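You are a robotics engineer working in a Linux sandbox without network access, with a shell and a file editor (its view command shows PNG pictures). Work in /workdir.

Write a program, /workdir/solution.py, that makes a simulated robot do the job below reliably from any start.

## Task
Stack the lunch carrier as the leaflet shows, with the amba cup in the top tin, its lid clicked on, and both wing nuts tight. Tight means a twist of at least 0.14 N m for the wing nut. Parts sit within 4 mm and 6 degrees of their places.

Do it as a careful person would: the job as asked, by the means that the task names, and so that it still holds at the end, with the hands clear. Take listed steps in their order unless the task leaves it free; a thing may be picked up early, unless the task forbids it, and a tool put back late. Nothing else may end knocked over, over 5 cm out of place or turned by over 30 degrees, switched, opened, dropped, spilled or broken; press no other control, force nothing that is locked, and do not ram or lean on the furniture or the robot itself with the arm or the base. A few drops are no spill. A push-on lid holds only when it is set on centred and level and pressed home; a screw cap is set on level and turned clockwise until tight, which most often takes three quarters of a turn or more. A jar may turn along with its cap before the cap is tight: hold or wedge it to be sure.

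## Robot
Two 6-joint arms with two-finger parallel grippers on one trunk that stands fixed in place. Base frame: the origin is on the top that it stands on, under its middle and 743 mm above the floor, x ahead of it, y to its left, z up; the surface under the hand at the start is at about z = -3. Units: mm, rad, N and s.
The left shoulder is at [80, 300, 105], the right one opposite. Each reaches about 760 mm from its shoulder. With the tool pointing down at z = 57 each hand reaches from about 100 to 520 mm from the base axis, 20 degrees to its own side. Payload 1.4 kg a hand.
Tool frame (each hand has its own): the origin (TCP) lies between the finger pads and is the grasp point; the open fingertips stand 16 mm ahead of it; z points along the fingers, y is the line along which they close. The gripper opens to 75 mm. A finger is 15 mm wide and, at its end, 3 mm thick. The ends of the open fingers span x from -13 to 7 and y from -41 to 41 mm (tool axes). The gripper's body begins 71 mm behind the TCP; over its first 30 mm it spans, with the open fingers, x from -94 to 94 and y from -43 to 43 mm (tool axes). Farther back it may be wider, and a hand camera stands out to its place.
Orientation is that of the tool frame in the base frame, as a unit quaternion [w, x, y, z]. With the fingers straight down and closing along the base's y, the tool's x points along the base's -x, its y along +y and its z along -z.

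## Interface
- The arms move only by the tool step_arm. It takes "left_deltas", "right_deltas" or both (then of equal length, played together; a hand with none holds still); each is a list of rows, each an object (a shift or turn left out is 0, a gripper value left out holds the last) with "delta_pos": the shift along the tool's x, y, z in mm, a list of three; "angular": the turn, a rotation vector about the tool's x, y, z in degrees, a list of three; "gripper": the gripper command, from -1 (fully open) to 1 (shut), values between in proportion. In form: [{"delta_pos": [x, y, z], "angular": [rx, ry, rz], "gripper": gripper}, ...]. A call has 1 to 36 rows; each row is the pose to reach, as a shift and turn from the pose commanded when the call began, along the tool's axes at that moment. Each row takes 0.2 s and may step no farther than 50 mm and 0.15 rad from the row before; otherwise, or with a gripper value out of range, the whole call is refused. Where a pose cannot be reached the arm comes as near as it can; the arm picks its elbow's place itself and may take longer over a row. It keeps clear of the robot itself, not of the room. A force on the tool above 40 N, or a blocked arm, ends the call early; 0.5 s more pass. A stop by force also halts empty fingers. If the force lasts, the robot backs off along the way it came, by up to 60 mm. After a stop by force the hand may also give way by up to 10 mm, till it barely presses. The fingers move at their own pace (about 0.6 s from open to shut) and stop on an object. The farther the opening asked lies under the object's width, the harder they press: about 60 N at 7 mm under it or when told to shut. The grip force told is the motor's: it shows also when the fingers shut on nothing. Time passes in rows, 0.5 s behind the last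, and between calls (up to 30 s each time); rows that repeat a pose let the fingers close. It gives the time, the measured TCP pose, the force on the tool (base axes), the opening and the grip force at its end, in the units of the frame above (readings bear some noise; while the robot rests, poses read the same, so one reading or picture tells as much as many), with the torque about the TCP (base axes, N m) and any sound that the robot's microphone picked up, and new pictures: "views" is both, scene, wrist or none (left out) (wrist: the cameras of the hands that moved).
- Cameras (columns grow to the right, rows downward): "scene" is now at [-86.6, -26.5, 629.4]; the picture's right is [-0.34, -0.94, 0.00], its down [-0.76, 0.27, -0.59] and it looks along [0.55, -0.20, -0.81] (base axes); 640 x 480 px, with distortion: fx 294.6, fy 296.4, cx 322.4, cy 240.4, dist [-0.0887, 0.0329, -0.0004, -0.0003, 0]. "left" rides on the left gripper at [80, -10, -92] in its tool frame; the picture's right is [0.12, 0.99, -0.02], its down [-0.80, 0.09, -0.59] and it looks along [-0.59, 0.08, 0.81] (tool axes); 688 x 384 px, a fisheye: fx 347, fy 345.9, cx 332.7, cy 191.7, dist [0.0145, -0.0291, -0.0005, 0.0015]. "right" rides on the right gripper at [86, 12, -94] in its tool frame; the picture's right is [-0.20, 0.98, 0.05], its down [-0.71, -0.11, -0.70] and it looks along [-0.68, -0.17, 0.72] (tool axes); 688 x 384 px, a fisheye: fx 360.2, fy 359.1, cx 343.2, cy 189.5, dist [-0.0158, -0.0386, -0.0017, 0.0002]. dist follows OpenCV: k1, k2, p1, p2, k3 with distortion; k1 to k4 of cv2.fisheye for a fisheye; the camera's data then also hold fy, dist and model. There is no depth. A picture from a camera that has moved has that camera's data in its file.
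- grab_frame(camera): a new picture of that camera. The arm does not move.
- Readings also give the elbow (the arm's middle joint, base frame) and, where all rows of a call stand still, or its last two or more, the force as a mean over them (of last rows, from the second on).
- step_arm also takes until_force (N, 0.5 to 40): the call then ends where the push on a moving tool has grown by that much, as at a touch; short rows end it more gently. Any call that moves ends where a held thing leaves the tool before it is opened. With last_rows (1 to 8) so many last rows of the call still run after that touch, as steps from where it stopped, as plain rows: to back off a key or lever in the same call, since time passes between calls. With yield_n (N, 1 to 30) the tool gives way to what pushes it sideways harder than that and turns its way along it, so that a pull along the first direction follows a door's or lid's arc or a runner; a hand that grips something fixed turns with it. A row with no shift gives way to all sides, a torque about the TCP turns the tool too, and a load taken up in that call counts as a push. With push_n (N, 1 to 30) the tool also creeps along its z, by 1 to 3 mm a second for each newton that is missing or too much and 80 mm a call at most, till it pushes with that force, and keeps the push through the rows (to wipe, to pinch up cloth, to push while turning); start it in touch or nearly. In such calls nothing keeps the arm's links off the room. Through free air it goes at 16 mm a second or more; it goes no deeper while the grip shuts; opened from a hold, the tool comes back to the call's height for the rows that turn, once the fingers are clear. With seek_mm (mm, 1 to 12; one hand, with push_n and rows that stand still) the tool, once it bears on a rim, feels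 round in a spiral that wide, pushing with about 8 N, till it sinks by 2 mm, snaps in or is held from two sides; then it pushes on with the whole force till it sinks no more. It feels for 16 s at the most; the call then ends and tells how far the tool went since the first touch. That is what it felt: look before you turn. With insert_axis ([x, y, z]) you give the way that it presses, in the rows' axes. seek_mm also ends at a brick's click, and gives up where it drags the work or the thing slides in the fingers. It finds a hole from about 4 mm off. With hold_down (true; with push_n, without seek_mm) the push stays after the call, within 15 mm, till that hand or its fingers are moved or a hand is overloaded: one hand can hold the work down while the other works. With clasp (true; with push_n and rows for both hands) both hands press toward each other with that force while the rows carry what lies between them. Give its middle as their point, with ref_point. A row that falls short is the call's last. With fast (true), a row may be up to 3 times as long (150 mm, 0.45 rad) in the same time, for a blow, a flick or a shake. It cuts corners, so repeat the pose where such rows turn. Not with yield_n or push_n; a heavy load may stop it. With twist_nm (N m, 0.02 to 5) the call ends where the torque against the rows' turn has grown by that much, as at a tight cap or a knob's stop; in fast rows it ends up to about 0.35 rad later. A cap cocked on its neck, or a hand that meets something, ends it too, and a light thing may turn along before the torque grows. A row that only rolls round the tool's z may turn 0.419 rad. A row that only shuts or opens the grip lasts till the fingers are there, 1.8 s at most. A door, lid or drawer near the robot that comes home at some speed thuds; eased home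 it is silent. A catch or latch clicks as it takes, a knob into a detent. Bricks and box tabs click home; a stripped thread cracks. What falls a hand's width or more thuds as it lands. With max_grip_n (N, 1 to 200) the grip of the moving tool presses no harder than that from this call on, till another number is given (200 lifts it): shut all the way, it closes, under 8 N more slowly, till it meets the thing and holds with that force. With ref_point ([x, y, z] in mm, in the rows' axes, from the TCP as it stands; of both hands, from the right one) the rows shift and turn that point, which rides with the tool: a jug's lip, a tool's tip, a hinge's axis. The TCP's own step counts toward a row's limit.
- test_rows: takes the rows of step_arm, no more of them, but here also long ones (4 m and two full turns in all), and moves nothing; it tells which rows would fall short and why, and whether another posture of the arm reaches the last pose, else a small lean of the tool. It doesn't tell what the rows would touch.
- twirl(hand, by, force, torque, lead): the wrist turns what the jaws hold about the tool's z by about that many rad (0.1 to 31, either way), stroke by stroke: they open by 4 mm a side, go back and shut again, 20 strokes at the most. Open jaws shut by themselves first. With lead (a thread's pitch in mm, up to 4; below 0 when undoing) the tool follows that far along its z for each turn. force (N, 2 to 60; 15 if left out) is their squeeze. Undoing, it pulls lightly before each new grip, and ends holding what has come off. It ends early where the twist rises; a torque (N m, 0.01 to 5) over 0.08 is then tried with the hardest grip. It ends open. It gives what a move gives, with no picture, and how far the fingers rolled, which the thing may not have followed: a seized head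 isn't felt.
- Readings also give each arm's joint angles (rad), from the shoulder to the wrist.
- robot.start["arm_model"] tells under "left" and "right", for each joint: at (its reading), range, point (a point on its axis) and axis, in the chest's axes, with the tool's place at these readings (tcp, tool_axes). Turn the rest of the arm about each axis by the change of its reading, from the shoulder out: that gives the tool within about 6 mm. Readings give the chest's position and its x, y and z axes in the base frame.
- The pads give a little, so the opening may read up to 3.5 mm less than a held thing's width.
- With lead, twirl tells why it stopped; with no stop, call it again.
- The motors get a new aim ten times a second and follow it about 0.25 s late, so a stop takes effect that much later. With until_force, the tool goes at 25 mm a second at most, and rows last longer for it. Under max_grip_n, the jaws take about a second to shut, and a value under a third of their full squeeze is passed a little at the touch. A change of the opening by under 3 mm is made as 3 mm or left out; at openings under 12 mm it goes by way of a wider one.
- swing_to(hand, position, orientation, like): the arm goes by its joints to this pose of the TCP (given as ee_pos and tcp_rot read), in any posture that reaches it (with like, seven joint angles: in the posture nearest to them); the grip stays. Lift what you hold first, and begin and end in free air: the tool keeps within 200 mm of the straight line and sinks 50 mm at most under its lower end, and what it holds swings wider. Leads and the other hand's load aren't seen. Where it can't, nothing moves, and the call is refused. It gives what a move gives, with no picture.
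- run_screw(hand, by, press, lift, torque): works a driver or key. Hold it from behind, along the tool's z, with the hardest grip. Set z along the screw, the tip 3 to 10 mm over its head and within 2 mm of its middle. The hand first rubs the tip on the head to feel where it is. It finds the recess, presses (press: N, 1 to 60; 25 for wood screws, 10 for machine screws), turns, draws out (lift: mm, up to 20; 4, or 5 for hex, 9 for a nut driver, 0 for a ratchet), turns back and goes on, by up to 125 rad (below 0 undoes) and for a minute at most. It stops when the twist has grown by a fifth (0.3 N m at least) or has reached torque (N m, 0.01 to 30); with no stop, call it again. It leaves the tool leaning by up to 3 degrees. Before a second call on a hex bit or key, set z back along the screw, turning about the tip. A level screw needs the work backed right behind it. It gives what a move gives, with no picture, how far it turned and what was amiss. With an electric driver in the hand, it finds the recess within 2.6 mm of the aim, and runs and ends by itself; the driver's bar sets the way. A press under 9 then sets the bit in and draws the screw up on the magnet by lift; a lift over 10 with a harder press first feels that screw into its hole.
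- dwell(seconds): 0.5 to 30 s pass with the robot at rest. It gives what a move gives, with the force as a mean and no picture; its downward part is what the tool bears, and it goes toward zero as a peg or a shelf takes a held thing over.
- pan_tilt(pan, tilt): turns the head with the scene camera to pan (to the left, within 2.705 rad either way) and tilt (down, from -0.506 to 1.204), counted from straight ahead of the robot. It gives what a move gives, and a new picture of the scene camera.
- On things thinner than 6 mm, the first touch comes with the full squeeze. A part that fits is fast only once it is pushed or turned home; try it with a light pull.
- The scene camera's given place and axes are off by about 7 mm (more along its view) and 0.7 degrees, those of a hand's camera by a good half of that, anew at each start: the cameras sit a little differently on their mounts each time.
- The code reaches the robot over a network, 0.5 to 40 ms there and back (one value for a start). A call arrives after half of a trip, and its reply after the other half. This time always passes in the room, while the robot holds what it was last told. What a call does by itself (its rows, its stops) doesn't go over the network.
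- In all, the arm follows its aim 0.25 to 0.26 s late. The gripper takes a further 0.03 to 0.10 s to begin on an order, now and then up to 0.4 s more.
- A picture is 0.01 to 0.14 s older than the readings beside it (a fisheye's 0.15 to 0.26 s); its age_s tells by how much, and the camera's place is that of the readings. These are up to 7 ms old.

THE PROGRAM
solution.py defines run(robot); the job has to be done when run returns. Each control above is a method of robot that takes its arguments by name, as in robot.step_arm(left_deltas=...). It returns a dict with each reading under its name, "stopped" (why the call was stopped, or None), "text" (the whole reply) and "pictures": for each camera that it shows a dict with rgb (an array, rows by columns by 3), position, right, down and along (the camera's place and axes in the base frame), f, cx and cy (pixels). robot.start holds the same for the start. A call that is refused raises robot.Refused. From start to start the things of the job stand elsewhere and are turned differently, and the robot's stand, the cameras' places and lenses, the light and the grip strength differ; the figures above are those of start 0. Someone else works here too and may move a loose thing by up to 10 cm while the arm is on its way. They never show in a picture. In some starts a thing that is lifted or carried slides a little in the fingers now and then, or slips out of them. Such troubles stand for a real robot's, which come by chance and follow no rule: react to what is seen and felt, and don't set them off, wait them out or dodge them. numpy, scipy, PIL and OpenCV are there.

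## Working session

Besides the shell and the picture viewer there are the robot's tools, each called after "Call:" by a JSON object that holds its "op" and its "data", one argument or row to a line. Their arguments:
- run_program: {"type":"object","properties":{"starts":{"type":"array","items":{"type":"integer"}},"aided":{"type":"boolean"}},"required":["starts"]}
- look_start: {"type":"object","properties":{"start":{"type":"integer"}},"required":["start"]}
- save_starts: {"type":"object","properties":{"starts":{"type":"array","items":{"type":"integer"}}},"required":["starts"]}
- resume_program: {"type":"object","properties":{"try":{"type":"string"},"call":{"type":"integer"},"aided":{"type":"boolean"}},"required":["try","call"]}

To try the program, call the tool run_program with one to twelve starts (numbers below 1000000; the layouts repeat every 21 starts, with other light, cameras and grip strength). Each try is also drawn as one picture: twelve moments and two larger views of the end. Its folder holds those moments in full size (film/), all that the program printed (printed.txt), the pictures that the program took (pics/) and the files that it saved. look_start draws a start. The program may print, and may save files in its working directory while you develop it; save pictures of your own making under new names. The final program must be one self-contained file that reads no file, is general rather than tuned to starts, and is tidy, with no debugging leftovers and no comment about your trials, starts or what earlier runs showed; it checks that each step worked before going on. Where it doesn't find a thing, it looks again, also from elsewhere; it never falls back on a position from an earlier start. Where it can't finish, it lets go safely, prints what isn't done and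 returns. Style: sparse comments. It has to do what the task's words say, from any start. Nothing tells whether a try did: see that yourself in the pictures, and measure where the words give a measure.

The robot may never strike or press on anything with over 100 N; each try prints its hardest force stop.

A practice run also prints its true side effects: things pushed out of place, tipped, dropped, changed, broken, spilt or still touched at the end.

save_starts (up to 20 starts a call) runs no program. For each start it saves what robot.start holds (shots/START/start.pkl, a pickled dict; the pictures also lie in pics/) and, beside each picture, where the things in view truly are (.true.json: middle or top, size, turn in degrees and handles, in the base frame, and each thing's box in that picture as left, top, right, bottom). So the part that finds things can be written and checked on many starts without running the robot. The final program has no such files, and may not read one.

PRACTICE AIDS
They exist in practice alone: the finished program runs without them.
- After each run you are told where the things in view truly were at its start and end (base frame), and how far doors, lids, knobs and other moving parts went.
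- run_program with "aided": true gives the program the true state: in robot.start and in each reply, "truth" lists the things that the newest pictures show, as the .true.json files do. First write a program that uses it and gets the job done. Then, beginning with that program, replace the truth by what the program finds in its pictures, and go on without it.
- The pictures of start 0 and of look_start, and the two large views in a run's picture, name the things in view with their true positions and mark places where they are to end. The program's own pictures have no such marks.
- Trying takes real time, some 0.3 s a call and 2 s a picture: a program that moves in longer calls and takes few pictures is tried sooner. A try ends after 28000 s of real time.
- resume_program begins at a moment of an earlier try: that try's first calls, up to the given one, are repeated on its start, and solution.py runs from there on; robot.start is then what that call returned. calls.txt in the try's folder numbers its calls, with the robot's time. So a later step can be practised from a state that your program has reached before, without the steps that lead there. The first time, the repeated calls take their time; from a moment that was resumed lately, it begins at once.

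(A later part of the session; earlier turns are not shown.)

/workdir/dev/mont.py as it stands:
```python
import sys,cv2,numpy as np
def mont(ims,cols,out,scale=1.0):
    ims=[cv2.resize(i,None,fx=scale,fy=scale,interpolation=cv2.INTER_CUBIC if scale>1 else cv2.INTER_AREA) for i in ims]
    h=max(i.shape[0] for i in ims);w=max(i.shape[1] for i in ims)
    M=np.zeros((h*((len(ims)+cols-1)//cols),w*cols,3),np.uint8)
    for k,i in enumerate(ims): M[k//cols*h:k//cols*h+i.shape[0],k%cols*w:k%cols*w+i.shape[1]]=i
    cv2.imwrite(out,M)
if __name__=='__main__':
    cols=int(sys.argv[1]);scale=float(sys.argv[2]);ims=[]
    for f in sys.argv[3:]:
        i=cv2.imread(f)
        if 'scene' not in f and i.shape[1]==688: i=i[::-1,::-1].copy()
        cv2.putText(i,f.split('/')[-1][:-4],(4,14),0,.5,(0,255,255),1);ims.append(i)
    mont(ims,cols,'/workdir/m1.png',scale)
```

```bash
cd /workdir; cat > dev/devlib.py <<'E'
import sys,pickle,time,json
from kin import *
np.set_printoptions(precision=2,suppress=True,linewidth=170)
OTHER={'left':'right','right':'left'}
def seg(a,b,n,r): return [list(np.array(a)+(np.array(b)-np.array(a))*t)+[r] for t in np.linspace(0,1,n)]
HAND=np.array(sum([seg((-3,s*38,8),(-15,s*45,-60),5,14) for s in(1,-1)],[])+seg((-3,0,8),(-15,0,-60),5,14)+
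   seg((-44,0,-90),(-44,0,-166),3,45)+[[-30,35,-80,35],[-30,-35,-80,35]]+seg((10,0,-100),(82,0,-100),3,30))
LINK=[np.array(seg((0,0,60),(0,0,264),5,45)),np.array(seg((0,0,60),(245,0,60),6,42)),np.array([[30,0,-40,45.],[40,0,-74,40]])]
def spheres(h,q):
    L=links(h,q)
    P=[apply(L[i],LINK[i][:,:3]) for i in range(3)]+[apply(L[4],HAND[:,:3])]
    return np.concatenate(P,-2),np.concatenate([l[:,3] for l in LINK]+[HAND[:,3]])
def boxdist(P,c,yaw,size):
    d=np.abs((P-c)@rot(2,yaw))-np.array(size)/2
    return np.linalg.norm(np.maximum(d,0),axis=-1)+np.minimum(d.max(-1),0)
class Dev:
    def __init__(s,robot):
        s.robot=robot;s.last=robot.start;s.things={};s.log=[];s.shots=[]
        s.cmd={h:fk(h,read_joints(h,robot.start)) for h in SIDE};s.q={};s.grip={h:-1 for h in SIDE}
        s.take(robot.start)
    def take(s,r):
        if 'left_ee_pos' in r:
            s.last=r
            for h in SIDE: s.q[h]=read_joints(h,r)
        tr=r.get('truth') or []
        if tr: s.rawtruth=tr
        for c,pic in (r.get('pictures') or {}).items():
            s.shots.append(dict(cam=c,pic=pic,q=dict(s.q),gap={h:s.last[h+'_finger_gap'] for h in SIDE},truth=tr,cmd=dict(s.cmd),t=s.last['t'],head=s.last['head pan, tilt']))
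        if isinstance(tr,dict): tr=sum([v if isinstance(v,list) else v['things'] for v in tr.values()],[])
        nuts=[t for t in tr if t['name']=='wing nut']
        for t in tr:
            if t['name']!='wing nut': s.things[t['name']]=t
        for t in nuts:
            old=[k for k in('nut0','nut1') if k in s.things]
            d=[np.linalg.norm(np.subtract(s.things[k]['centre'],t['centre'])) for k in old]
            k=old[int(np.argmin(d))] if d and (min(d)<10 or len(old)==2) else 'nut%d'%len(old)
            s.things[k]=t
        return r
    def clear(s,h,q,skip=()):
        P,r=spheres(h,q);z0=s.things['carrier frame']['foot_top_z'][0]
        d=P[...,2]-z0
        for n,t in s.things.items():
            if n in skip: continue
            sz=list(t['size'])
            if t['tilt']>45: sz=[sz[0],max(sz[1:]),max(sz[1:])]
            d=np.minimum(d,boxdist(P,t['centre'],np.radians(t['yaw']),sz))
        d=np.minimum(d,np.hypot(P[...,0]+40,P[...,1])-70)
        d=np.minimum(d,np.maximum(760-P[...,0],0))
        Po,ro=spheres(OTHER[h],s.q[OTHER[h]])
        d=np.minimum(d,(np.linalg.norm(P[...,None,:]-Po,axis=-1)-ro).min(-1)-15)
        for hh in SIDE:
            b=boxdist(P,arm_base(hh)*[1,1,.5],0,[130,130,200])
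            if hh==h: b[...,:12]=1e3
            d=np.minimum(d,b)
        return (d-r).min(-1)
    def plan(s,h,goal,margin=25,rng=np.random.default_rng(0)):
        a=s.q[h];m=min(margin,s.clear(h,a)-1,s.clear(h,goal)-1)
        def ok(p,q):
            n=int(np.abs(q-p).max()/.04)+2;Q=np.linspace(p,q,n)
            need=np.minimum(margin,m+100*np.minimum(np.abs(Q-a).max(1),np.abs(Q-goal).max(1)))
            return (s.clear(h,Q)>=need).all()
        if ok(a,goal): return [a,goal]
        T=[[(a,-1)],[(goal,-1)]]
        for it in range(1500):
            A,B=T[it%2],T[1-it%2]
            x=np.clip((a,goal)[rng.integers(2)]+rng.normal(size=6)*rng.choice([.3,.8]),JOINT_LOW+.1,JOINT_HIGH-.1);x[2]=max(x[2],-.9)
            i=np.argmin([np.abs(n[0]-x).sum() for n in A]);p=A[i][0];x=p+(x-p)*min(1,.6/np.abs(x-p).max())
            if not ok(p,x): continue
            A.append((x,i));j=np.argmin([np.abs(n[0]-x).sum() for n in B])
            if ok(x,B[j][0]):
                def tr(X,k):
                    o=[]
                    while k>=0: o.append(X[k][0]);k=X[k][1]
                    return o
                path=tr(A,len(A)-1)[::-1]+tr(B,j)
                if it%2: path=path[::-1]
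                out=[path[0]];k=0
                while k<len(path)-1:
                    k=next(n for n in range(len(path)-1,k,-1) if n==k+1 or ok(path[k],path[n]));out.append(path[k])
                return out
    def rows(s,h,poses,grip=None,**kw):
        for i in range(0,len(poses),36):
            part=poses[i:i+36];rows=[]
            for T in part:
                D=inv(s.cmd[h])@T
                rows.append(dict(delta_pos=D[:3,3].tolist(),angular=np.degrees(turn_vector(D[:3,:3])).tolist()))
                if grip is not None: rows[-1]['gripper']=grip
            k=dict(kw)
            if i+36<len(poses): k.pop('views',None)
            q0=s.q[h]
            r=s.robot.step_arm(**{h+'_deltas':rows},**k)
            s.cmd[h]=part[-1];s.take(r)
            s.log.append(dict(h=h,q0=q0,cmd=ik(h,np.array(part)),q=s.q[h],f=r[h+'_contact_force'],m=r[h+'_moment'],stopped=r['stopped'],t=r['t']))
            extra=[l for l in r['text'].split('\n') if not l.startswith(('t:','left_','right_','chest','head','left joints','right joints'))]
            if extra: print('  !',extra)
            if r['stopped']:
                s.cmd[h]=fk(h,s.q[h]);break
        return r
    def jpath(s,h,path,mm=35,rad=.12):
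        Q=np.concatenate([np.linspace(a,b,int(np.abs(b-a).max()/.004)+2) for a,b in zip(path,path[1:])]);T=fk(h,Q)
        d=np.maximum(np.linalg.norm(np.diff(T[:,:3,3],axis=0),axis=1)/mm,np.linalg.norm(turn_vector(T[1:,:3,:3]@T[:-1,:3,:3].transpose(0,2,1)),axis=1)/rad)
        d=np.maximum(d,np.abs(np.diff(Q,axis=0)).max(1)/.16)
        c=np.r_[0,np.cumsum(d)];n=int(c[-1])+1
        return list(T[np.minimum(np.searchsorted(c,np.arange(1,n+1)*c[-1]/n-1e-9),len(T)-1)])
    def goq(s,h,goal,margin=25,**kw):
        p=s.plan(h,goal,margin)
        if p is None: print('no path');return None
        p[0]=ik(h,s.cmd[h]);P=s.jpath(h,p)
        return s.rows(h,P+P[-1:],**kw)
    def line(s,h,T,mm=20,rad=.08,hold=1,**kw):
        A=s.cmd[h];w=turn_vector(T[:3,:3]@A[:3,:3].T);d=T[:3,3]-A[:3,3]
        n=int(max(np.linalg.norm(d)/mm,np.linalg.norm(w)/rad))+1
        P=[pose(A[:3,3]+d*k/n,turn(w*k/n)@A[:3,:3]) for k in range(1,n+1)]
        return s.rows(h,P+P[-1:]*hold,**kw)
    def grab(s,c): return s.take(s.robot.grab_frame(camera=c))
    def save(s):
        for x in s.shots: x['pic']=dict(x['pic'])
        pickle.dump(dict(log=s.log,shots=s.shots,things=s.things),open('data.pkl','wb'))
E
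cat > dev/exp_collect.py <<'E'
from devlib import *
def run(robot,N=90):
    D=Dev(robot);t0=time.time()
    print(str(robot.start['truth'])[:300])
    for pan in(-.8,0,.8): D.take(robot.pan_tilt(pan=pan,tilt=.85))
    rng=np.random.default_rng(int(robot.start['left_ee_pos'][2]*10))
    names=[n for n in D.things if 'leaflet' not in n]+['carrier frame']*2
    k=0
    while k<N:
        n=names[k//3%len(names)] ;t=D.things[n]
        for tries in range(3000):
            h=('left','right')[rng.integers(2)]
            c=np.array(t['centre'],float)
            if 'frame' in n: c+=rot(2,np.radians(t['yaw']))@[rng.choice([-62,62]),0,rng.choice([-90,90,90])]
            b=c-arm_base(h)
            R=aim(np.arctan2(b[1],b[0])+rng.normal()*.6,rng.uniform(-.1,1.2),rng.uniform(-1.8,1.8))
            cam=pose([83,-15*SIDE[h],-93]);along=R@(np.array([-.63,.15*SIDE[h],.76])+rng.normal(size=3)*.2+[.25,0,.2]);along/=np.linalg.norm(along)
            p=c-along*rng.uniform(130,170+tries*.1+100*rng.random())-R@cam[:3,3]
            q=ik(h,pose(p,R))
            if joint_room(q)>.12 and D.clear(h,q)>25: break
        else: k+=1;continue
        r=D.goq(h,q,views='wrist',grip=float(rng.choice([-1,-1,1,rng.uniform(-1,1)])))
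        k+=1
        if k%6==0:
            D.grab(OTHER[h]);c=fk(h,q)[:3,3]
            D.take(robot.pan_tilt(pan=float(np.arctan2(c[1],c[0]+80)),tilt=float(rng.uniform(.7,1.15))))
        if k%3==0 and abs(fk(h,q)[1,3])<200:
            D.goq(h,ik(h,pose([260,380*SIDE[h],240],aim(.4*SIDE[h],.5))))
    print('real',time.time()-t0,len(D.shots))
    D.save()
E
cat > dev/use.sh <<'E'
#!/bin/bash
printf "import sys\nsys.path.insert(0,'/workdir/dev')\nfrom $1 import run\n" > /workdir/solution.py
E
chmod +x dev/use.sh; dev/use.sh exp_collect
```

```text
(no output)
```

Call:
{"op": "run_program", "data": {
  "starts": [0,5],
  "aided": true
}}

```text
start 0: the program ran to its end; ended at 446 s after 139 calls; force stops 0; side effects: none; picture: runs/004_start0/film.png
truly, at the start (base frame, mm): carrier frame middle [389.0, -166.0, 101.0], turned -27.0 degrees; red stew tin middle [453.0, 50.0, 19.0], turned -103.0 degrees; green dolma tin middle [294.0, 18.0, 19.0], turned -83.0 degrees; blue rice tin middle [502.0, 197.0, 19.0], turned 94.0 degrees; cream salad tin middle [173.0, 193.0, 19.0], turned -84.0 degrees; amba cup middle [149.0, -530.0, 10.0], turned -32.0 degrees; steel carrier lid middle [401.0, -368.0, 11.0], turned 169.0 degrees; carrier handle middle [221.0, -268.0, 21.0], turned -104.0 degrees; yellow cup lid middle [210.0, -634.0, 2.0], turned -6.0 degrees; wing nut middle [268.0, -481.0, 3.0], turned 62.0 degrees; wing nut middle [320.0, -497.0, 3.0], turned -64.0 degrees; peg block middle [418.0, -512.0, 18.0], turned -112.0 degrees; lunch carrier leaflet middle [637.0, -207.0, 132.0], turned -85.0 degrees
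truly, at the end (base frame, mm): carrier frame middle [389.0, -166.0, 101.0], turned -27.0 degrees; red stew tin middle [453.0, 50.0, 19.0], turned -103.0 degrees; green dolma tin middle [294.0, 18.0, 19.0], turned -83.0 degrees; blue rice tin middle [502.0, 197.0, 19.0], turned 94.0 degrees; cream salad tin middle [172.0, 136.0, 19.0], turned -83.0 degrees; amba cup middle [149.0, -530.0, 10.0], turned -32.0 degrees; steel carrier lid middle [401.0, -368.0, 11.0], turned 169.0 degrees; carrier handle middle [221.0, -268.0, 21.0], turned -104.0 degrees; yellow cup lid middle [210.0, -634.0, 2.0], turned -6.0 degrees; wing nut middle [268.0, -481.0, 3.0], turned 62.0 degrees; wing nut middle [320.0, -497.0, 3.0], turned -64.0 degrees; peg block middle [418.0, -512.0, 18.0], turned -112.0 degrees; lunch carrier leaflet middle [637.0, -207.0, 132.0], turned -85.0 degrees
[{'name': 'carrier frame', 'centre': [389.0, -166.0, 101.0], 'size': [147.0, 113.0, 207.0], 'yaw': -27.0, 'tilt': 0, 'foot_top_z': [-3.0, 205.0]}, {'name': 'red stew tin', 'centre': [453.0, 50.0, 19.0], 'size': [148.0, 105.0, 43.0], 'yaw': -103.0, 'tilt': 0, 'foot_top_z': [-3.0, 40.0]}, {'name': 'gr
real 285.96655654907227 126

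start 5: the program ran to its end; ended at 411 s after 138 calls; force stops 0; side effects: none; picture: runs/004_start5/film.png
truly, at the start (base frame, mm): carrier frame middle [409.0, 74.0, 101.0], turned 157.0 degrees; red stew tin middle [209.0, 331.0, 16.0], turned -90.0 degrees; green dolma tin middle [404.0, -112.0, 16.0], turned 85.0 degrees; blue rice tin middle [212.0, 165.0, 16.0], turned 27.0 degrees; cream salad tin middle [384.0, 457.0, 16.0], turned -68.0 degrees; amba cup middle [546.0, -292.0, 7.0], turned 160.0 degrees; steel carrier lid middle [450.0, 240.0, 8.0], turned -126.0 degrees; carrier handle middle [546.0, 439.0, 19.0], turned -155.0 degrees; yellow cup lid middle [377.0, -378.0, -2.0], turned -106.0 degrees; wing nut middle [281.0, -230.0, 0.0], turned 149.0 degrees; wing nut middle [546.0, -192.0, 0.0], turned 106.0 degrees; peg block middle [478.0, -265.0, 15.0], turned -113.0 degrees; lunch carrier leaflet middle [626.0, 66.0, 126.0], turned -87.0 degrees
truly, at the end (base frame, mm): carrier frame middle [409.0, 74.0, 101.0], turned 157.0 degrees; red stew tin middle [209.0, 331.0, 16.0], turned -90.0 degrees; green dolma tin middle [404.0, -112.0, 16.0], turned 85.0 degrees; blue rice tin middle [212.0, 165.0, 16.0], turned 27.0 degrees; cream salad tin middle [384.0, 457.0, 16.0], turned -68.0 degrees; amba cup middle [546.0, -292.0, 7.0], turned 160.0 degrees; steel carrier lid middle [450.0, 240.0, 8.0], turned -126.0 degrees; carrier handle middle [546.0, 439.0, 19.0], turned -155.0 degrees; yellow cup lid middle [377.0, -378.0, -2.0], turned -106.0 degrees; wing nut middle [281.0, -230.0, 0.0], turned 149.0 degrees; wing nut middle [546.0, -192.0, 0.0], turned 106.0 degrees; peg block middle [478.0, -265.0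, 15.0], turned -113.0 degrees; lunch carrier leaflet middle [626.0, 66.0, 126.0], turned -87.0 degrees
[{'name': 'carrier frame', 'centre': [409.0, 74.0, 101.0], 'size': [151.0, 116.0, 214.0], 'yaw': 157.0, 'tilt': 0, 'foot_top_z': [-6.0, 207.0]}, {'name': 'red stew tin', 'centre': [209.0, 331.0, 16.0], 'size': [152.0, 108.0, 45.0], 'yaw': -90.0, 'tilt': 0, 'foot_top_z': [-6.0, 38.0]}, {'name': 'gree
real 266.7391269207001 126
```

```bash
cd /workdir; ls runs/004_start0/pics | wc -l; ls runs/004_start0/pics | sed -n 10,20p; du -sh runs/004_start0/*; cat > /tmp/v.py <<'E'
import sys,pickle,cv2,numpy as np
sys.path.insert(0,'/workdir/dev')
from mont import mont
d=pickle.load(open(sys.argv[1]+'/data.pkl','rb'))
idx=eval(sys.argv[2]);ims=[]
for i in idx:
    s=d['shots'][i];im=s['pic']['rgb'][...,::-1]
    im=(im[::-1,::-1] if s['cam']!='scene' else im[48:432]).copy()
    im=(255*(im/255.)**.75).astype(np.uint8)
    cv2.putText(im,str(i),(4,24),0,.9,(0,255,255),2);ims.append(im)
mont(ims,int(sys.argv[3]),'/workdir/m1.png',float(sys.argv[4]))
E
cp /tmp/v.py dev/v.py; python3 dev/v.py runs/004_start0 "range(6,62)" 7 0.4
```

```text
252
002_scene.png
003_scene.json
003_scene.png
004_right.json
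004_right.png
006_right.json
006_right.png
007_right.json
007_right.png
011_left.json
011_left.png
4.0K	runs/004_start0/calls.txt
98M	runs/004_start0/data.pkl
3.1M	runs/004_start0/film
1.5M	runs/004_start0/film.png
44M	runs/004_start0/pics
4.0K	runs/004_start0/printed.txt
4.0K	runs/004_start0/solution.py
```

View /workdir/m1.png

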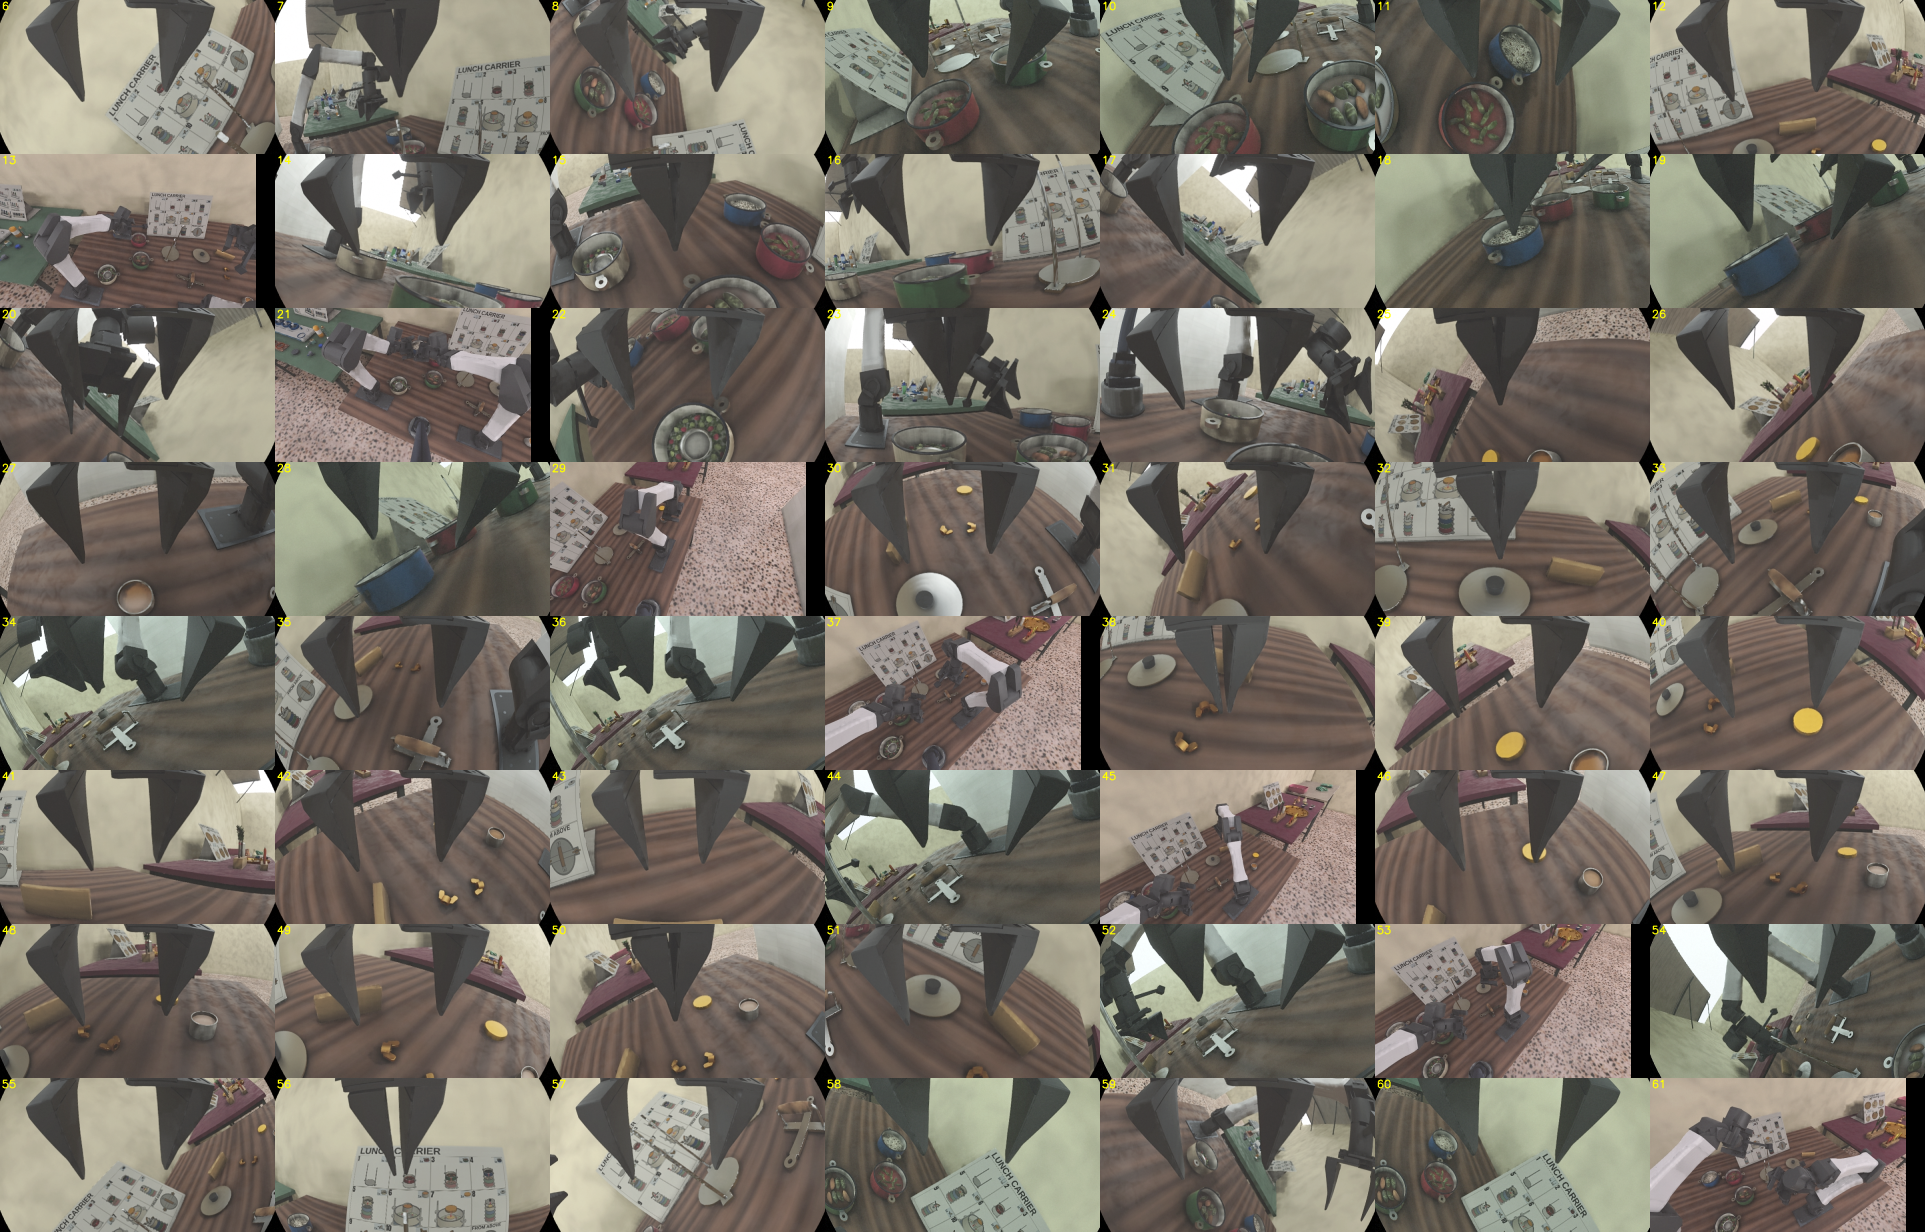

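```bash
cd /workdir; cat > dev/crop.py <<'E'
import sys,pickle,cv2,numpy as np
sys.path.insert(0,'/workdir/dev')
from mont import mont
d=pickle.load(open(sys.argv[1]+'/data.pkl','rb'))
ims=[];S=int(sys.argv[4]) if len(sys.argv)>4 else 480
for i,x,y,w in eval(sys.argv[2]):
    s=d['shots'][i];im=s['pic']['rgb'][...,::-1]
    im=(im[::-1,::-1] if s['cam']!='scene' else im).copy()
    im=cv2.getRectSubPix(im,(w,w),(x,y));im=cv2.resize(im,(S,S),interpolation=cv2.INTER_CUBIC)
    im=(255*(im/255.)**.65).astype(np.uint8)
    cv2.putText(im,str(i),(4,24),0,.7,(0,255,255),2);ims.append(im)
mont(ims,int(sys.argv[3]),'/workdir/m1.png')
E
python3 dev/crop.py runs/004_start0 "[(23,440,150,260),(24,590,150,260),(35,370,300,200),(57,615,130,200),(24,330,280,200),(16,600,240,260),(56,325,340,90),(42,470,305,140),(27,340,330,110),(48,500,250,110),(40,395,260,110),(32,300,310,210)]" 4 440
```

```text
(no output)
```

View /workdir/m1.png

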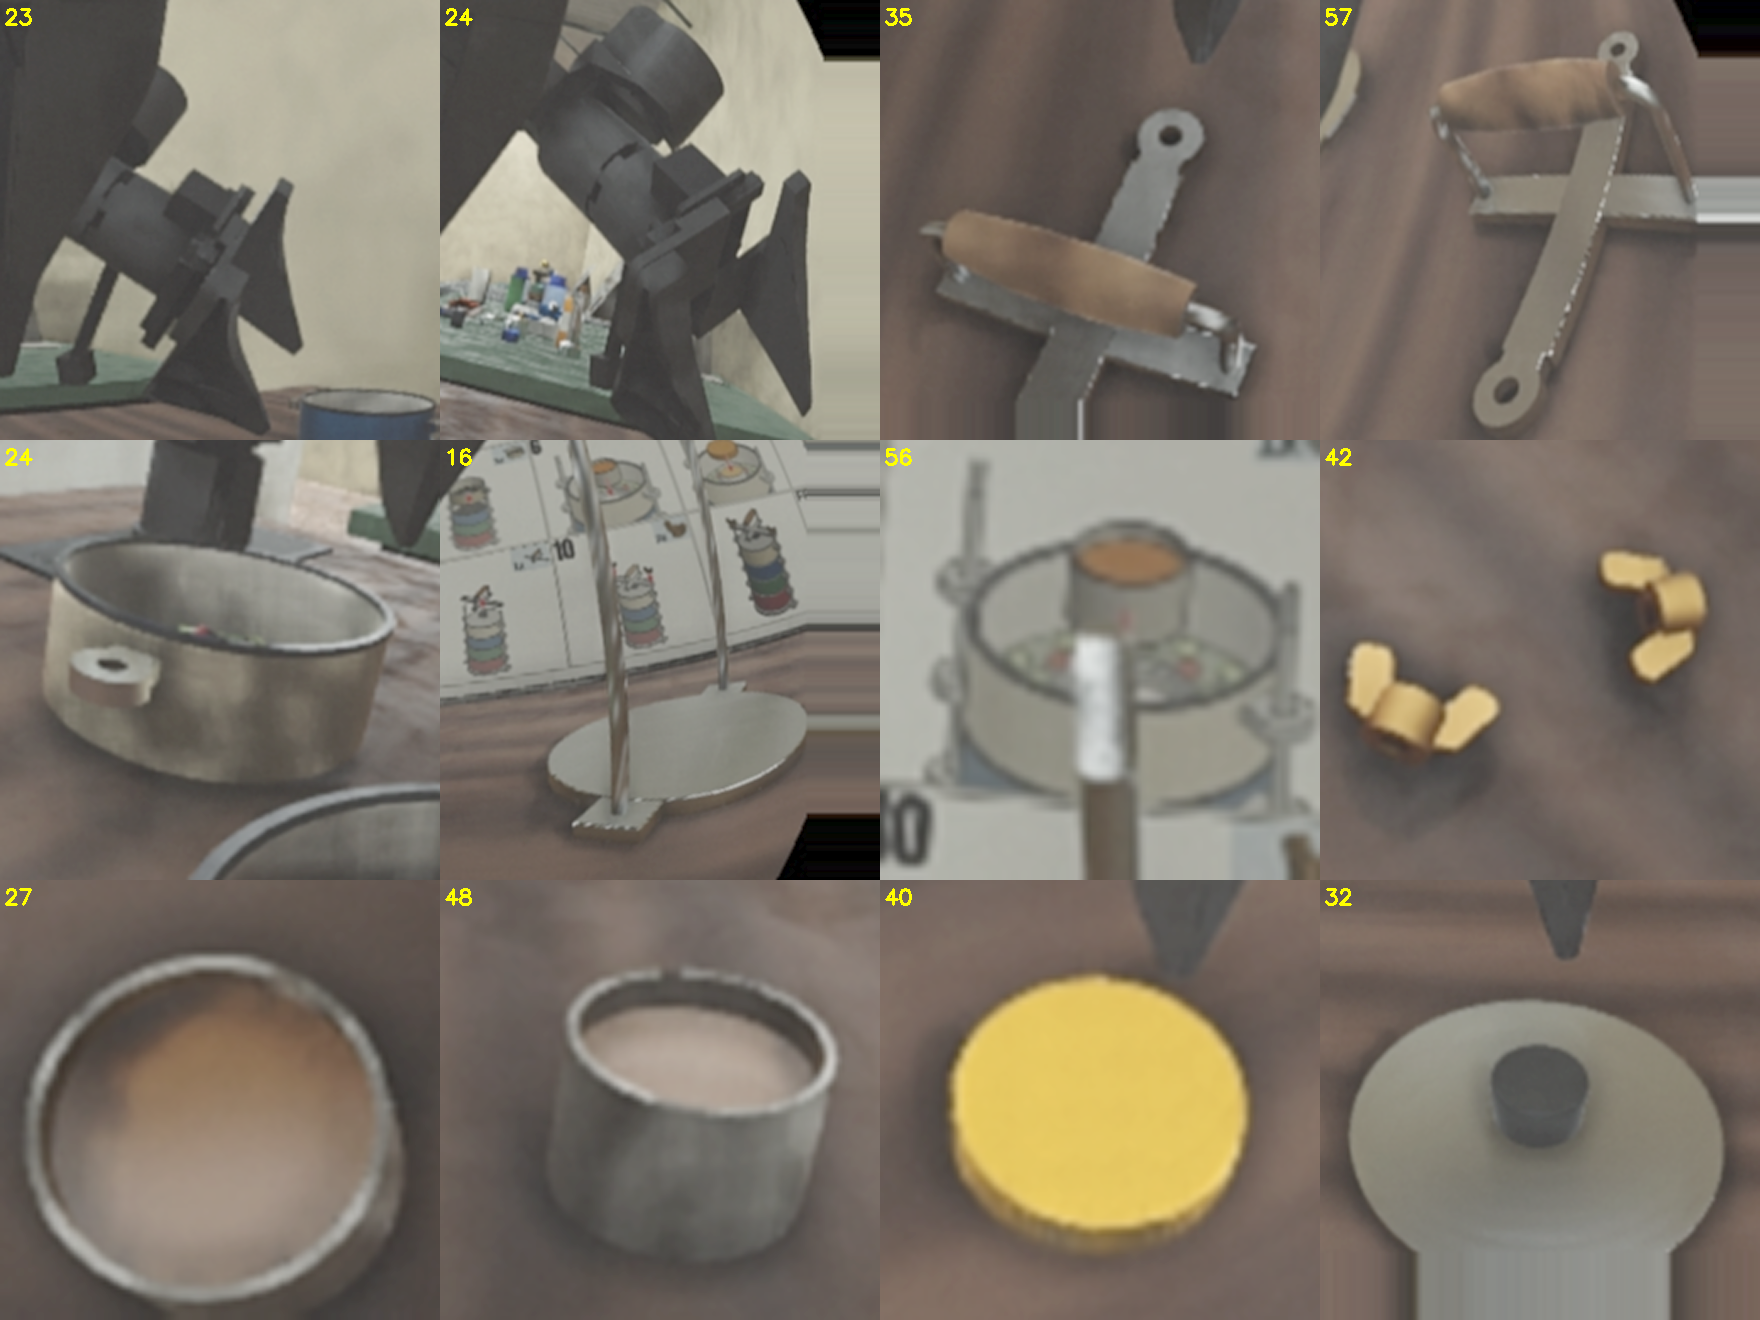

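```bash
cd /workdir; cat > /tmp/a.py <<'E'
import sys;sys.path.insert(0,'/workdir/dev')
from devlib import *
np.set_printoptions(precision=1,suppress=True,linewidth=170)
for run in('runs/004_start0','runs/004_start5'):
  d=pickle.load(open(run+'/data.pkl','rb'))
  print(d['shots'][10]['truth'][:2],list(d['shots'][10]['pic']))
  for h in SIDE:
    E=[];S=[]
    for l in d['log']:
        if l['h']!=h or len(l['cmd'])<5: continue
        E.append(l['q']-l['cmd'][-1]);S.append(l['cmd'][-1]-l['cmd'][-4])
    E=np.array(E)*1e3;S=np.array(S)
    print(h,len(E))
    for j in range(6):
        a=E[S[:,j]>.03,j];b=E[S[:,j]<-.03,j]
        print('  j',j,'moving+ %.1f±%.1f  moving- %.1f±%.1f'%(a.mean(),a.std(),b.mean(),b.std()))
E
python3 /tmp/a.py
```

```text
[{'name': 'carrier frame', 'centre': [389.0, -166.0, 101.0], 'size': [147.0, 113.0, 207.0], 'yaw': -27.0, 'tilt': 0, 'foot_top_z': [-3.0, 205.0]}, {'name': 'red stew tin', 'centre': [453.0, 50.0, 19.0], 'size': [148.0, 105.0, 43.0], 'yaw': -103.0, 'tilt': 0, 'foot_top_z': [-3.0, 40.0]}] ['position', 'right', 'down', 'along', 'f', 'cx', 'cy', 'fy', 'dist', 'model', 'age_s', 'rgb']
left 32
  j 0 moving+ -10.0±6.3  moving- 5.6±3.8
  j 1 moving+ -14.3±4.3  moving- 12.4±8.0
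  j 2 moving+ -14.7±4.8  moving- 20.4±7.5
  j 3 moving+ -16.3±4.4  moving- 20.3±5.3
  j 4 moving+ -18.0±7.3  moving- 18.1±5.1
  j 5 moving+ -16.5±4.8  moving- 18.3±3.0
right 73
  j 0 moving+ -4.0±3.7  moving- 7.3±2.7
  j 1 moving+ -14.1±6.2  moving- 13.7±5.6
  j 2 moving+ -14.1±5.1  moving- 20.8±6.0
  j 3 moving+ -17.4±5.1  moving- 20.8±6.3
  j 4 moving+ -18.6±4.3  moving- 16.2±4.7
  j 5 moving+ -18.9±3.4  moving- 16.5±4.1
[{'name': 'carrier frame', 'centre': [409.0, 74.0, 101.0], 'size': [151.0, 116.0, 214.0], 'yaw': 157.0, 'tilt': 0, 'foot_top_z': [-6.0, 207.0]}, {'name': 'red stew tin', 'centre': [209.0, 331.0, 16.0], 'size': [152.0, 108.0, 45.0], 'yaw': -90.0, 'tilt': 0, 'foot_top_z': [-6.0, 38.0]}] ['position', 'right', 'down', 'along', 'f', 'cx', 'cy', 'fy', 'dist', 'model', 'age_s', 'rgb']
left 56
  j 0 moving+ -7.3±3.1  moving- 5.5±2.6
  j 1 moving+ -13.1±5.1  moving- 13.9±7.4
  j 2 moving+ -16.0±3.2  moving- 20.7±3.9
  j 3 moving+ -18.0±4.9  moving- 20.3±8.0
  j 4 moving+ -15.1±6.9  moving- 16.0±4.4
  j 5 moving+ -16.0±7.3  moving- 16.3±5.0
right 46
  j 0 moving+ -5.3±2.5  moving- 8.5±2.8
  j 1 moving+ -17.1±5.0  moving- 14.7±6.9
  j 2 moving+ -15.9±3.3  moving- 22.0±4.7
  j 3 moving+ -17.0±6.2  moving- 19.6±5.5
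  j 4 moving+ -18.8±3.1  moving- 15.8±4.7
  j 5 moving+ -17.1±3.6  moving- 13.7±4.9
```

```bash
cd /workdir; cat > dev/cam.py <<'E'
import numpy as np
from kin import *
class Lens:
    def __init__(s,pic):
        s.f=np.array([pic['f'],pic['fy']]);s.c=np.array([pic['cx'],pic['cy']]);s.k=np.array(pic['dist']);s.fish=pic['model']=='fisheye'
    def pixel(s,p):
        k=s.k;x,y,z=p[...,0],p[...,1],p[...,2]
        if s.fish:
            r=np.hypot(x,y)+1e-9;t=np.arctan2(r,z);u=np.minimum(t,1.3)**2
            return p[...,:2]*(t*(1+u*(k[0]+u*(k[1]+u*(k[2]+u*k[3]))))/r)[...,None]*s.f+s.c
        z=np.maximum(z,1e-3);x,y=x/z,y/z;u=np.minimum(x*x+y*y,4);g=1+u*(k[0]+u*(k[1]+u*k[4]))
        return np.stack([x*g+2*k[2]*x*y+k[3]*(u+2*x*x),y*g+k[2]*(u+2*y*y)+2*k[3]*x*y],-1)*s.f+s.c
    def ray(s,px):
        goal=(np.asarray(px,float)-s.c)/s.f;v=goal.copy()
        for _ in range(12):
            if s.fish:
                t=np.linalg.norm(v,axis=-1,keepdims=True)+1e-9;d=np.concatenate([v*np.sin(t)/t,np.cos(t)],-1)
            else: d=np.concatenate([v,np.ones_like(v[...,:1])],-1)
            v=v+goal-(s.pixel(d)-s.c)/s.f
        return d/np.linalg.norm(d,axis=-1,keepdims=True)
def campose(pic):
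    r=np.stack([pic['right'],pic['down'],pic['along']],1);u,_,v=np.linalg.svd(r)
    return pose(pic['position'],u@v)
E
cat > dev/sfm.py <<'E'
import sys,pickle,cv2,time
from cam import *
import scipy.sparse as sp, scipy.sparse.linalg as spl
np.set_printoptions(precision=2,suppress=True,linewidth=170)
run=sys.argv[1];d=pickle.load(open(run+'/data.pkl','rb'));S=d['shots'];N=len(S)
sift=cv2.SIFT_create(1500,contrastThreshold=.012,enable_precise_upscale=True)
L=[Lens(s['pic']) for s in S];T0=np.array([campose(s['pic']) for s in S]);K=[];De=[];B=[]
for s,l in zip(S,L):
    g=cv2.cvtColor(s['pic']['rgb'],cv2.COLOR_RGB2GRAY);g=(255*(g/255.)**.7).astype(np.uint8)
    m=(cv2.erode((g>6).astype(np.uint8),np.ones((15,15)))>0).astype(np.uint8)
    k,de=sift.detectAndCompute(g,m);p=np.array([x.pt for x in k]);de=np.sqrt(de/de.sum(1,keepdims=True))
    K.append(p);De.append(de);B.append(l.ray(p))
pairs=[]
for i in range(N):
  for j in range(i):
    if T0[i,:3,2]@T0[j,:3,2]<0: continue
    c=De[i]@De[j].T;a=c.argmax(1);best=c[np.arange(len(a)),a];mut=c.argmax(0)[a]==np.arange(len(a));c[np.arange(len(a)),a]=0
    ok=mut&(np.sqrt(np.maximum(2-2*best,0))<.78*np.sqrt(np.maximum(2-2*c.max(1),0)));ii=np.nonzero(ok)[0];jj=a[ok]
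    u=B[i][ii]@T0[i,:3,:3].T;v=B[j][jj]@T0[j,:3,:3].T;b=T0[j,:3,3]-T0[i,:3,3]
    if np.linalg.norm(b)<30: continue
    n=np.cross(u,b);n/=np.linalg.norm(n,axis=1,keepdims=True);ok=(np.abs((n*v).sum(1))<.2)&(np.linalg.norm(K[i][ii]-K[j][jj],axis=1)>6)&(B[i][ii,2]>.3)&(B[j][jj,2]>.3)
    ii,jj=ii[ok],jj[ok]
    if len(ii)<14: continue
    x=B[i][ii,:2]/B[i][ii,2:];y=B[j][jj,:2]/B[j][jj,2:]
    E,m=cv2.findEssentialMat(x,y,np.eye(3),cv2.RANSAC,.999,.004)
    if E is None or m.sum()<13: continue
    m=m.ravel()>0;pairs.append((i,j,ii[m],jj[m]))
print('pairs',len(pairs))
par={}
def find(x):
    while par.setdefault(x,x)!=x: par[x]=par[par[x]];x=par[x]
    return x
for i,j,ii,jj in pairs:
    for a,b in zip(ii,jj): par[find((i,a))]=find((j,b))
tr={}
for x in list(par): tr.setdefault(find(x),[]).append(x)
tr=[t for t in tr.values() if len(t)>=3 and len({x[0] for x in t})==len(t)]
ci=np.array([x[0] for t in tr for x in t]);pi=np.array([k for k,t in enumerate(tr) for x in t]);ob=np.array([B[i][a] for t in tr for i,a in t])
def tri(T):
    u=(T[ci,:3,:3]@ob[...,None])[...,0];M=np.eye(3)-u[:,:,None]*u[:,None];A=np.zeros((len(tr),3,3));b=np.zeros((len(tr),3))
    np.add.at(A,pi,M);np.add.at(b,pi,(M@T[ci,:3,3:])[...,0]);return np.linalg.solve(A+1e-9*np.eye(3),b[...,None])[...,0]
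T=T0.copy();e1=np.cross(ob,[0,1,.01]);e1/=np.linalg.norm(e1,axis=1,keepdims=True);EE=np.stack([e1,np.cross(ob,e1)],1)
def hat(v): return np.cross(np.eye(3),v[...,None,:])
for it in range(60):
    if it<30 and it%3==0: X=tri(T)
    pc=((X[pi]-T[ci,:3,3])[:,None]@T[ci,:3,:3])[:,0];dist=np.linalg.norm(pc,axis=1,keepdims=True);u=pc/dist
    r=(EE@u[...,None])[...,0]*350;sc=max(.5,20*.85**it);w=1/(1+(r*r).sum(1)/sc**2)*((u*ob).sum(1)>.9)*(dist[:,0]>60)/max(.4,sc/2)**2
    G=EE@(np.eye(3)-u[:,:,None]*u[:,None])/dist[...,None]*350;GX=G@T[ci,:3,:3].transpose(0,2,1)
    J=np.concatenate([-GX,GX@hat(X[pi]-T[ci,:3,3]),GX],2)*np.sqrt(w)[:,None,None]
    cols=np.concatenate([ci[:,None]*6+np.arange(6),6*N+pi[:,None]*3+np.arange(3)],1)
    Js=sp.csr_matrix((J.ravel(),(np.repeat(np.arange(2*len(ci)),9),np.repeat(cols,2,0).ravel())),shape=(2*len(ci),6*N+3*len(tr)))
    dp=np.c_[T[:,:3,3]-T0[:,:3,3],turn_vector(T[:,:3,:3]@T0[:,:3,:3].transpose(0,2,1))]
    W=np.array([[1/10**2]*3+[1/(.015 if s['cam']=='scene' else .07)**2]*3 for s in S])
    H=(Js.T@Js).tocsr();g=Js.T@(r*np.sqrt(w)[:,None]).ravel();g[:6*N]+=(W*dp).ravel()
    V=np.zeros((len(tr),3,3));np.add.at(V,pi,J[:,:,6:].transpose(0,2,1)@J[:,:,6:]);Vi=np.linalg.inv(V*(1+1e-4*np.eye(3))+1e-6*np.eye(3))
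    Vi=sp.bsr_matrix((Vi,np.arange(len(tr)),np.arange(len(tr)+1)));Wm=H[:6*N,6*N:]
    Sch=H[:6*N,:6*N].toarray()+np.diag(W.ravel())-(Wm@Vi@Wm.T).toarray()
    dc=-np.linalg.solve(Sch,g[:6*N]-Wm@(Vi@g[6*N:]));dx=-Vi@(g[6*N:]+Wm.T@dc)
    dc=dc.reshape(N,6);T[:,:3,3]+=dc[:,:3];T[:,:3,:3]=turn(dc[:,3:])@T[:,:3,:3];X=X+dx.reshape(-1,3)
good=np.linalg.norm(r,axis=1)<1.2;cnt=np.bincount(ci,good,N)
print('tracks',len(tr),'median',np.median(np.linalg.norm(r,axis=1)),'good',good.mean(),'cams>25',(cnt>25).sum())
pickle.dump(dict(T=T,cnt=cnt,X=X,info=[Sch[6*i:6*i+6,6*i:6*i+6] for i in range(N)],ci=ci[good],pi=pi[good],ob=ob[good]),open(run+'/sfm.pkl','wb'))
if len(sys.argv)>2:
  for i in range(N):
    if cnt[i]>40: print(i,S[i]['cam'],int(cnt[i]),dp[i,:3].round(1),np.degrees(dp[i,3:]).round(1))
E
cd dev; time python3 sfm.py ../runs/004_start0 v | head -60;  python3 sfm.py ../runs/004_start5
```

```text
pairs 2169
tracks 3932 median 0.3336032592876089 good 0.6863360715668143 cams>25 110
0 scene 158 [-9.5  8.6  3.8] [ 0.6 -0.3  0.2]
1 right 134 [ 2.3 -5.7  3.4] [1.4 1.3 0.6]
2 left 48 [ 9.5 -9.9  1.8] [0.5 2.9 3.9]
3 scene 240 [-5.9 12.7  2.7] [ 0.5 -0.5  0.2]
4 scene 176 [-11.3   3.8   2.2] [ 0.5 -0.1  0.3]
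5 scene 150 [-9.2 -4.4  2.1] [0.2 0.1 0.3]
6 right 306 [ 4.4 -8.  -3.7] [-1.3  0.6 -0.3]
7 right 249 [0.9 5.5 3.3] [ 0.8  0.8 -0.4]
8 right 110 [10.3  2.   3.3] [-2.6  3.1  1.9]
9 left 59 [-13.1   3.2  -7.2] [2.2 5.4 5.2]
10 left 160 [-2.2 -0.9 -2.9] [1.8 3.6 1.9]
12 right 241 [-1.5 -2.9  2.4] [1.  1.  1.3]
13 scene 253 [-11.8   2.6   1.7] [ 0.4 -0.   0.3]
16 right 141 [  5.2 -10.7   3. ] [-3.4  1.7  2. ]
21 scene 180 [-9.   0.2  5.2] [0.5 0.1 0.2]
25 right 76 [-1.2  3.1 -2.1] [ 0.9 -1.   0.6]
26 right 100 [2.6 1.8 1.9] [ 2.4 -1.4 -0.3]
29 scene 244 [-0.6 13.7  4.8] [ 0.4 -0.7  0.1]
30 right 41 [-10.3  -5.2   2.2] [1.7 0.2 0.4]
32 right 126 [ 4.2 -2.1  4.3] [ 1.3  0.6 -0.5]
33 right 110 [ -2.7 -10.    0.2] [0.2 0.7 2. ]
34 left 93 [ -2.8  12.8 -11.9] [4.2 3.8 3.4]
35 right 142 [-7.3 -6.4 -0.2] [0.7 0.9 1.8]
36 left 98 [ -2.6  13.8 -11.8] [4.6 3.8 3.5]
37 scene 276 [-6.2 11.5  4.5] [ 0.6 -0.5  0.2]
39 right 56 [-5.9  3.2  0.2] [ 1.4 -0.   1.7]
41 right 124 [-4.1 -0.2  4.3] [1.9 2.1 1.2]
42 right 52 [-12.7  -0.3   3.2] [ 1.6 -0.5  1.6]
44 left 95 [ -2.7  14.1 -11.7] [4.6 3.8 3.5]
45 scene 226 [-6.8 12.9  1.2] [ 0.4 -0.4  0.3]
47 right 156 [-4.8 -2.5  4.7] [2.3 1.1 0.6]
48 right 147 [-6.2 -0.8  2.5] [1.8 0.9 1.1]
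49 right 107 [-1.2 -3.7  4.3] [ 2.2 -0.2  0.2]
50 right 214 [-10.5   0.4  -0.2] [1.1 0.8 2. ]
51 right 49 [4.2 0.7 0.2] [2.2 0.9 0.1]
52 left 97 [ -2.7  14.3 -11.5] [4.6 3.7 3.5]
53 scene 287 [-4.8 12.5  3.9] [ 0.5 -0.5  0.2]
54 left 100 [ -1.5   1.6 -19.3] [2.2 5.7 2.3]
55 right 260 [ -1.9 -14.3  -8.8] [-3.2  1.   1.7]
56 right 222 [ 0.9 -2.2  2. ] [-0.1  1.4 -0.3]
57 right 172 [  0.6 -11.9  -8. ] [-3.1  1.6  2.1]
58 left 208 [15.8  5.9 -4. ] [0.4 1.5 2. ]
59 right 43 [3.  2.8 2.9] [-2.   0.6  1.4]
60 left 187 [17.   6.3 -3.8] [-0.1  1.5  2.5]
61 scene 180 [-9.4 10.1  1.7] [ 0.5 -0.3  0.3]
62 left 242 [18.2 -3.1 -5.3] [1.9 4.7 3.7]
63 left 235 [-10.5  -4.9  -7.6] [0.9 6.7 3.2]
64 left 236 [ 7.5 -2.3 -7. ] [0.6 1.  1.8]
65 left 66 [10.5 -6.3  3.7] [1.7 3.5 3.8]
66 left 56 [8.9 5.6 3. ] [-0.4  2.4  1.4]
67 left 87 [10.5 -3.   2.8] [-1.4  2.1  3.7]
68 right 263 [-1.6 -3.   2. ] [1.  1.  1.3]
69 scene 244 [-11.    2.7   2.9] [ 0.5 -0.1  0.3]
70 left 75 [-7.8  4.9  5.9] [4.5 1.2 4.9]
71 left 146 [10.5 -3.3  2.4] [1.6 4.3 2.3]
72 left 137 [15.8  1.8  0.5] [-0.2  1.4  1.9]
74 left 70 [  6.  -13.   12.8] [-0.   6.   3.3]
76 right 266 [-1.6 -2.9  2.4] [1.1 1.  1.3]
pairs 2601
tracks 3356 median 0.31572806031182366 good 0.7325425031216982 cams>25 109
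real	0m53.520s
user	1m35.573s
sys	0m2.160s
```

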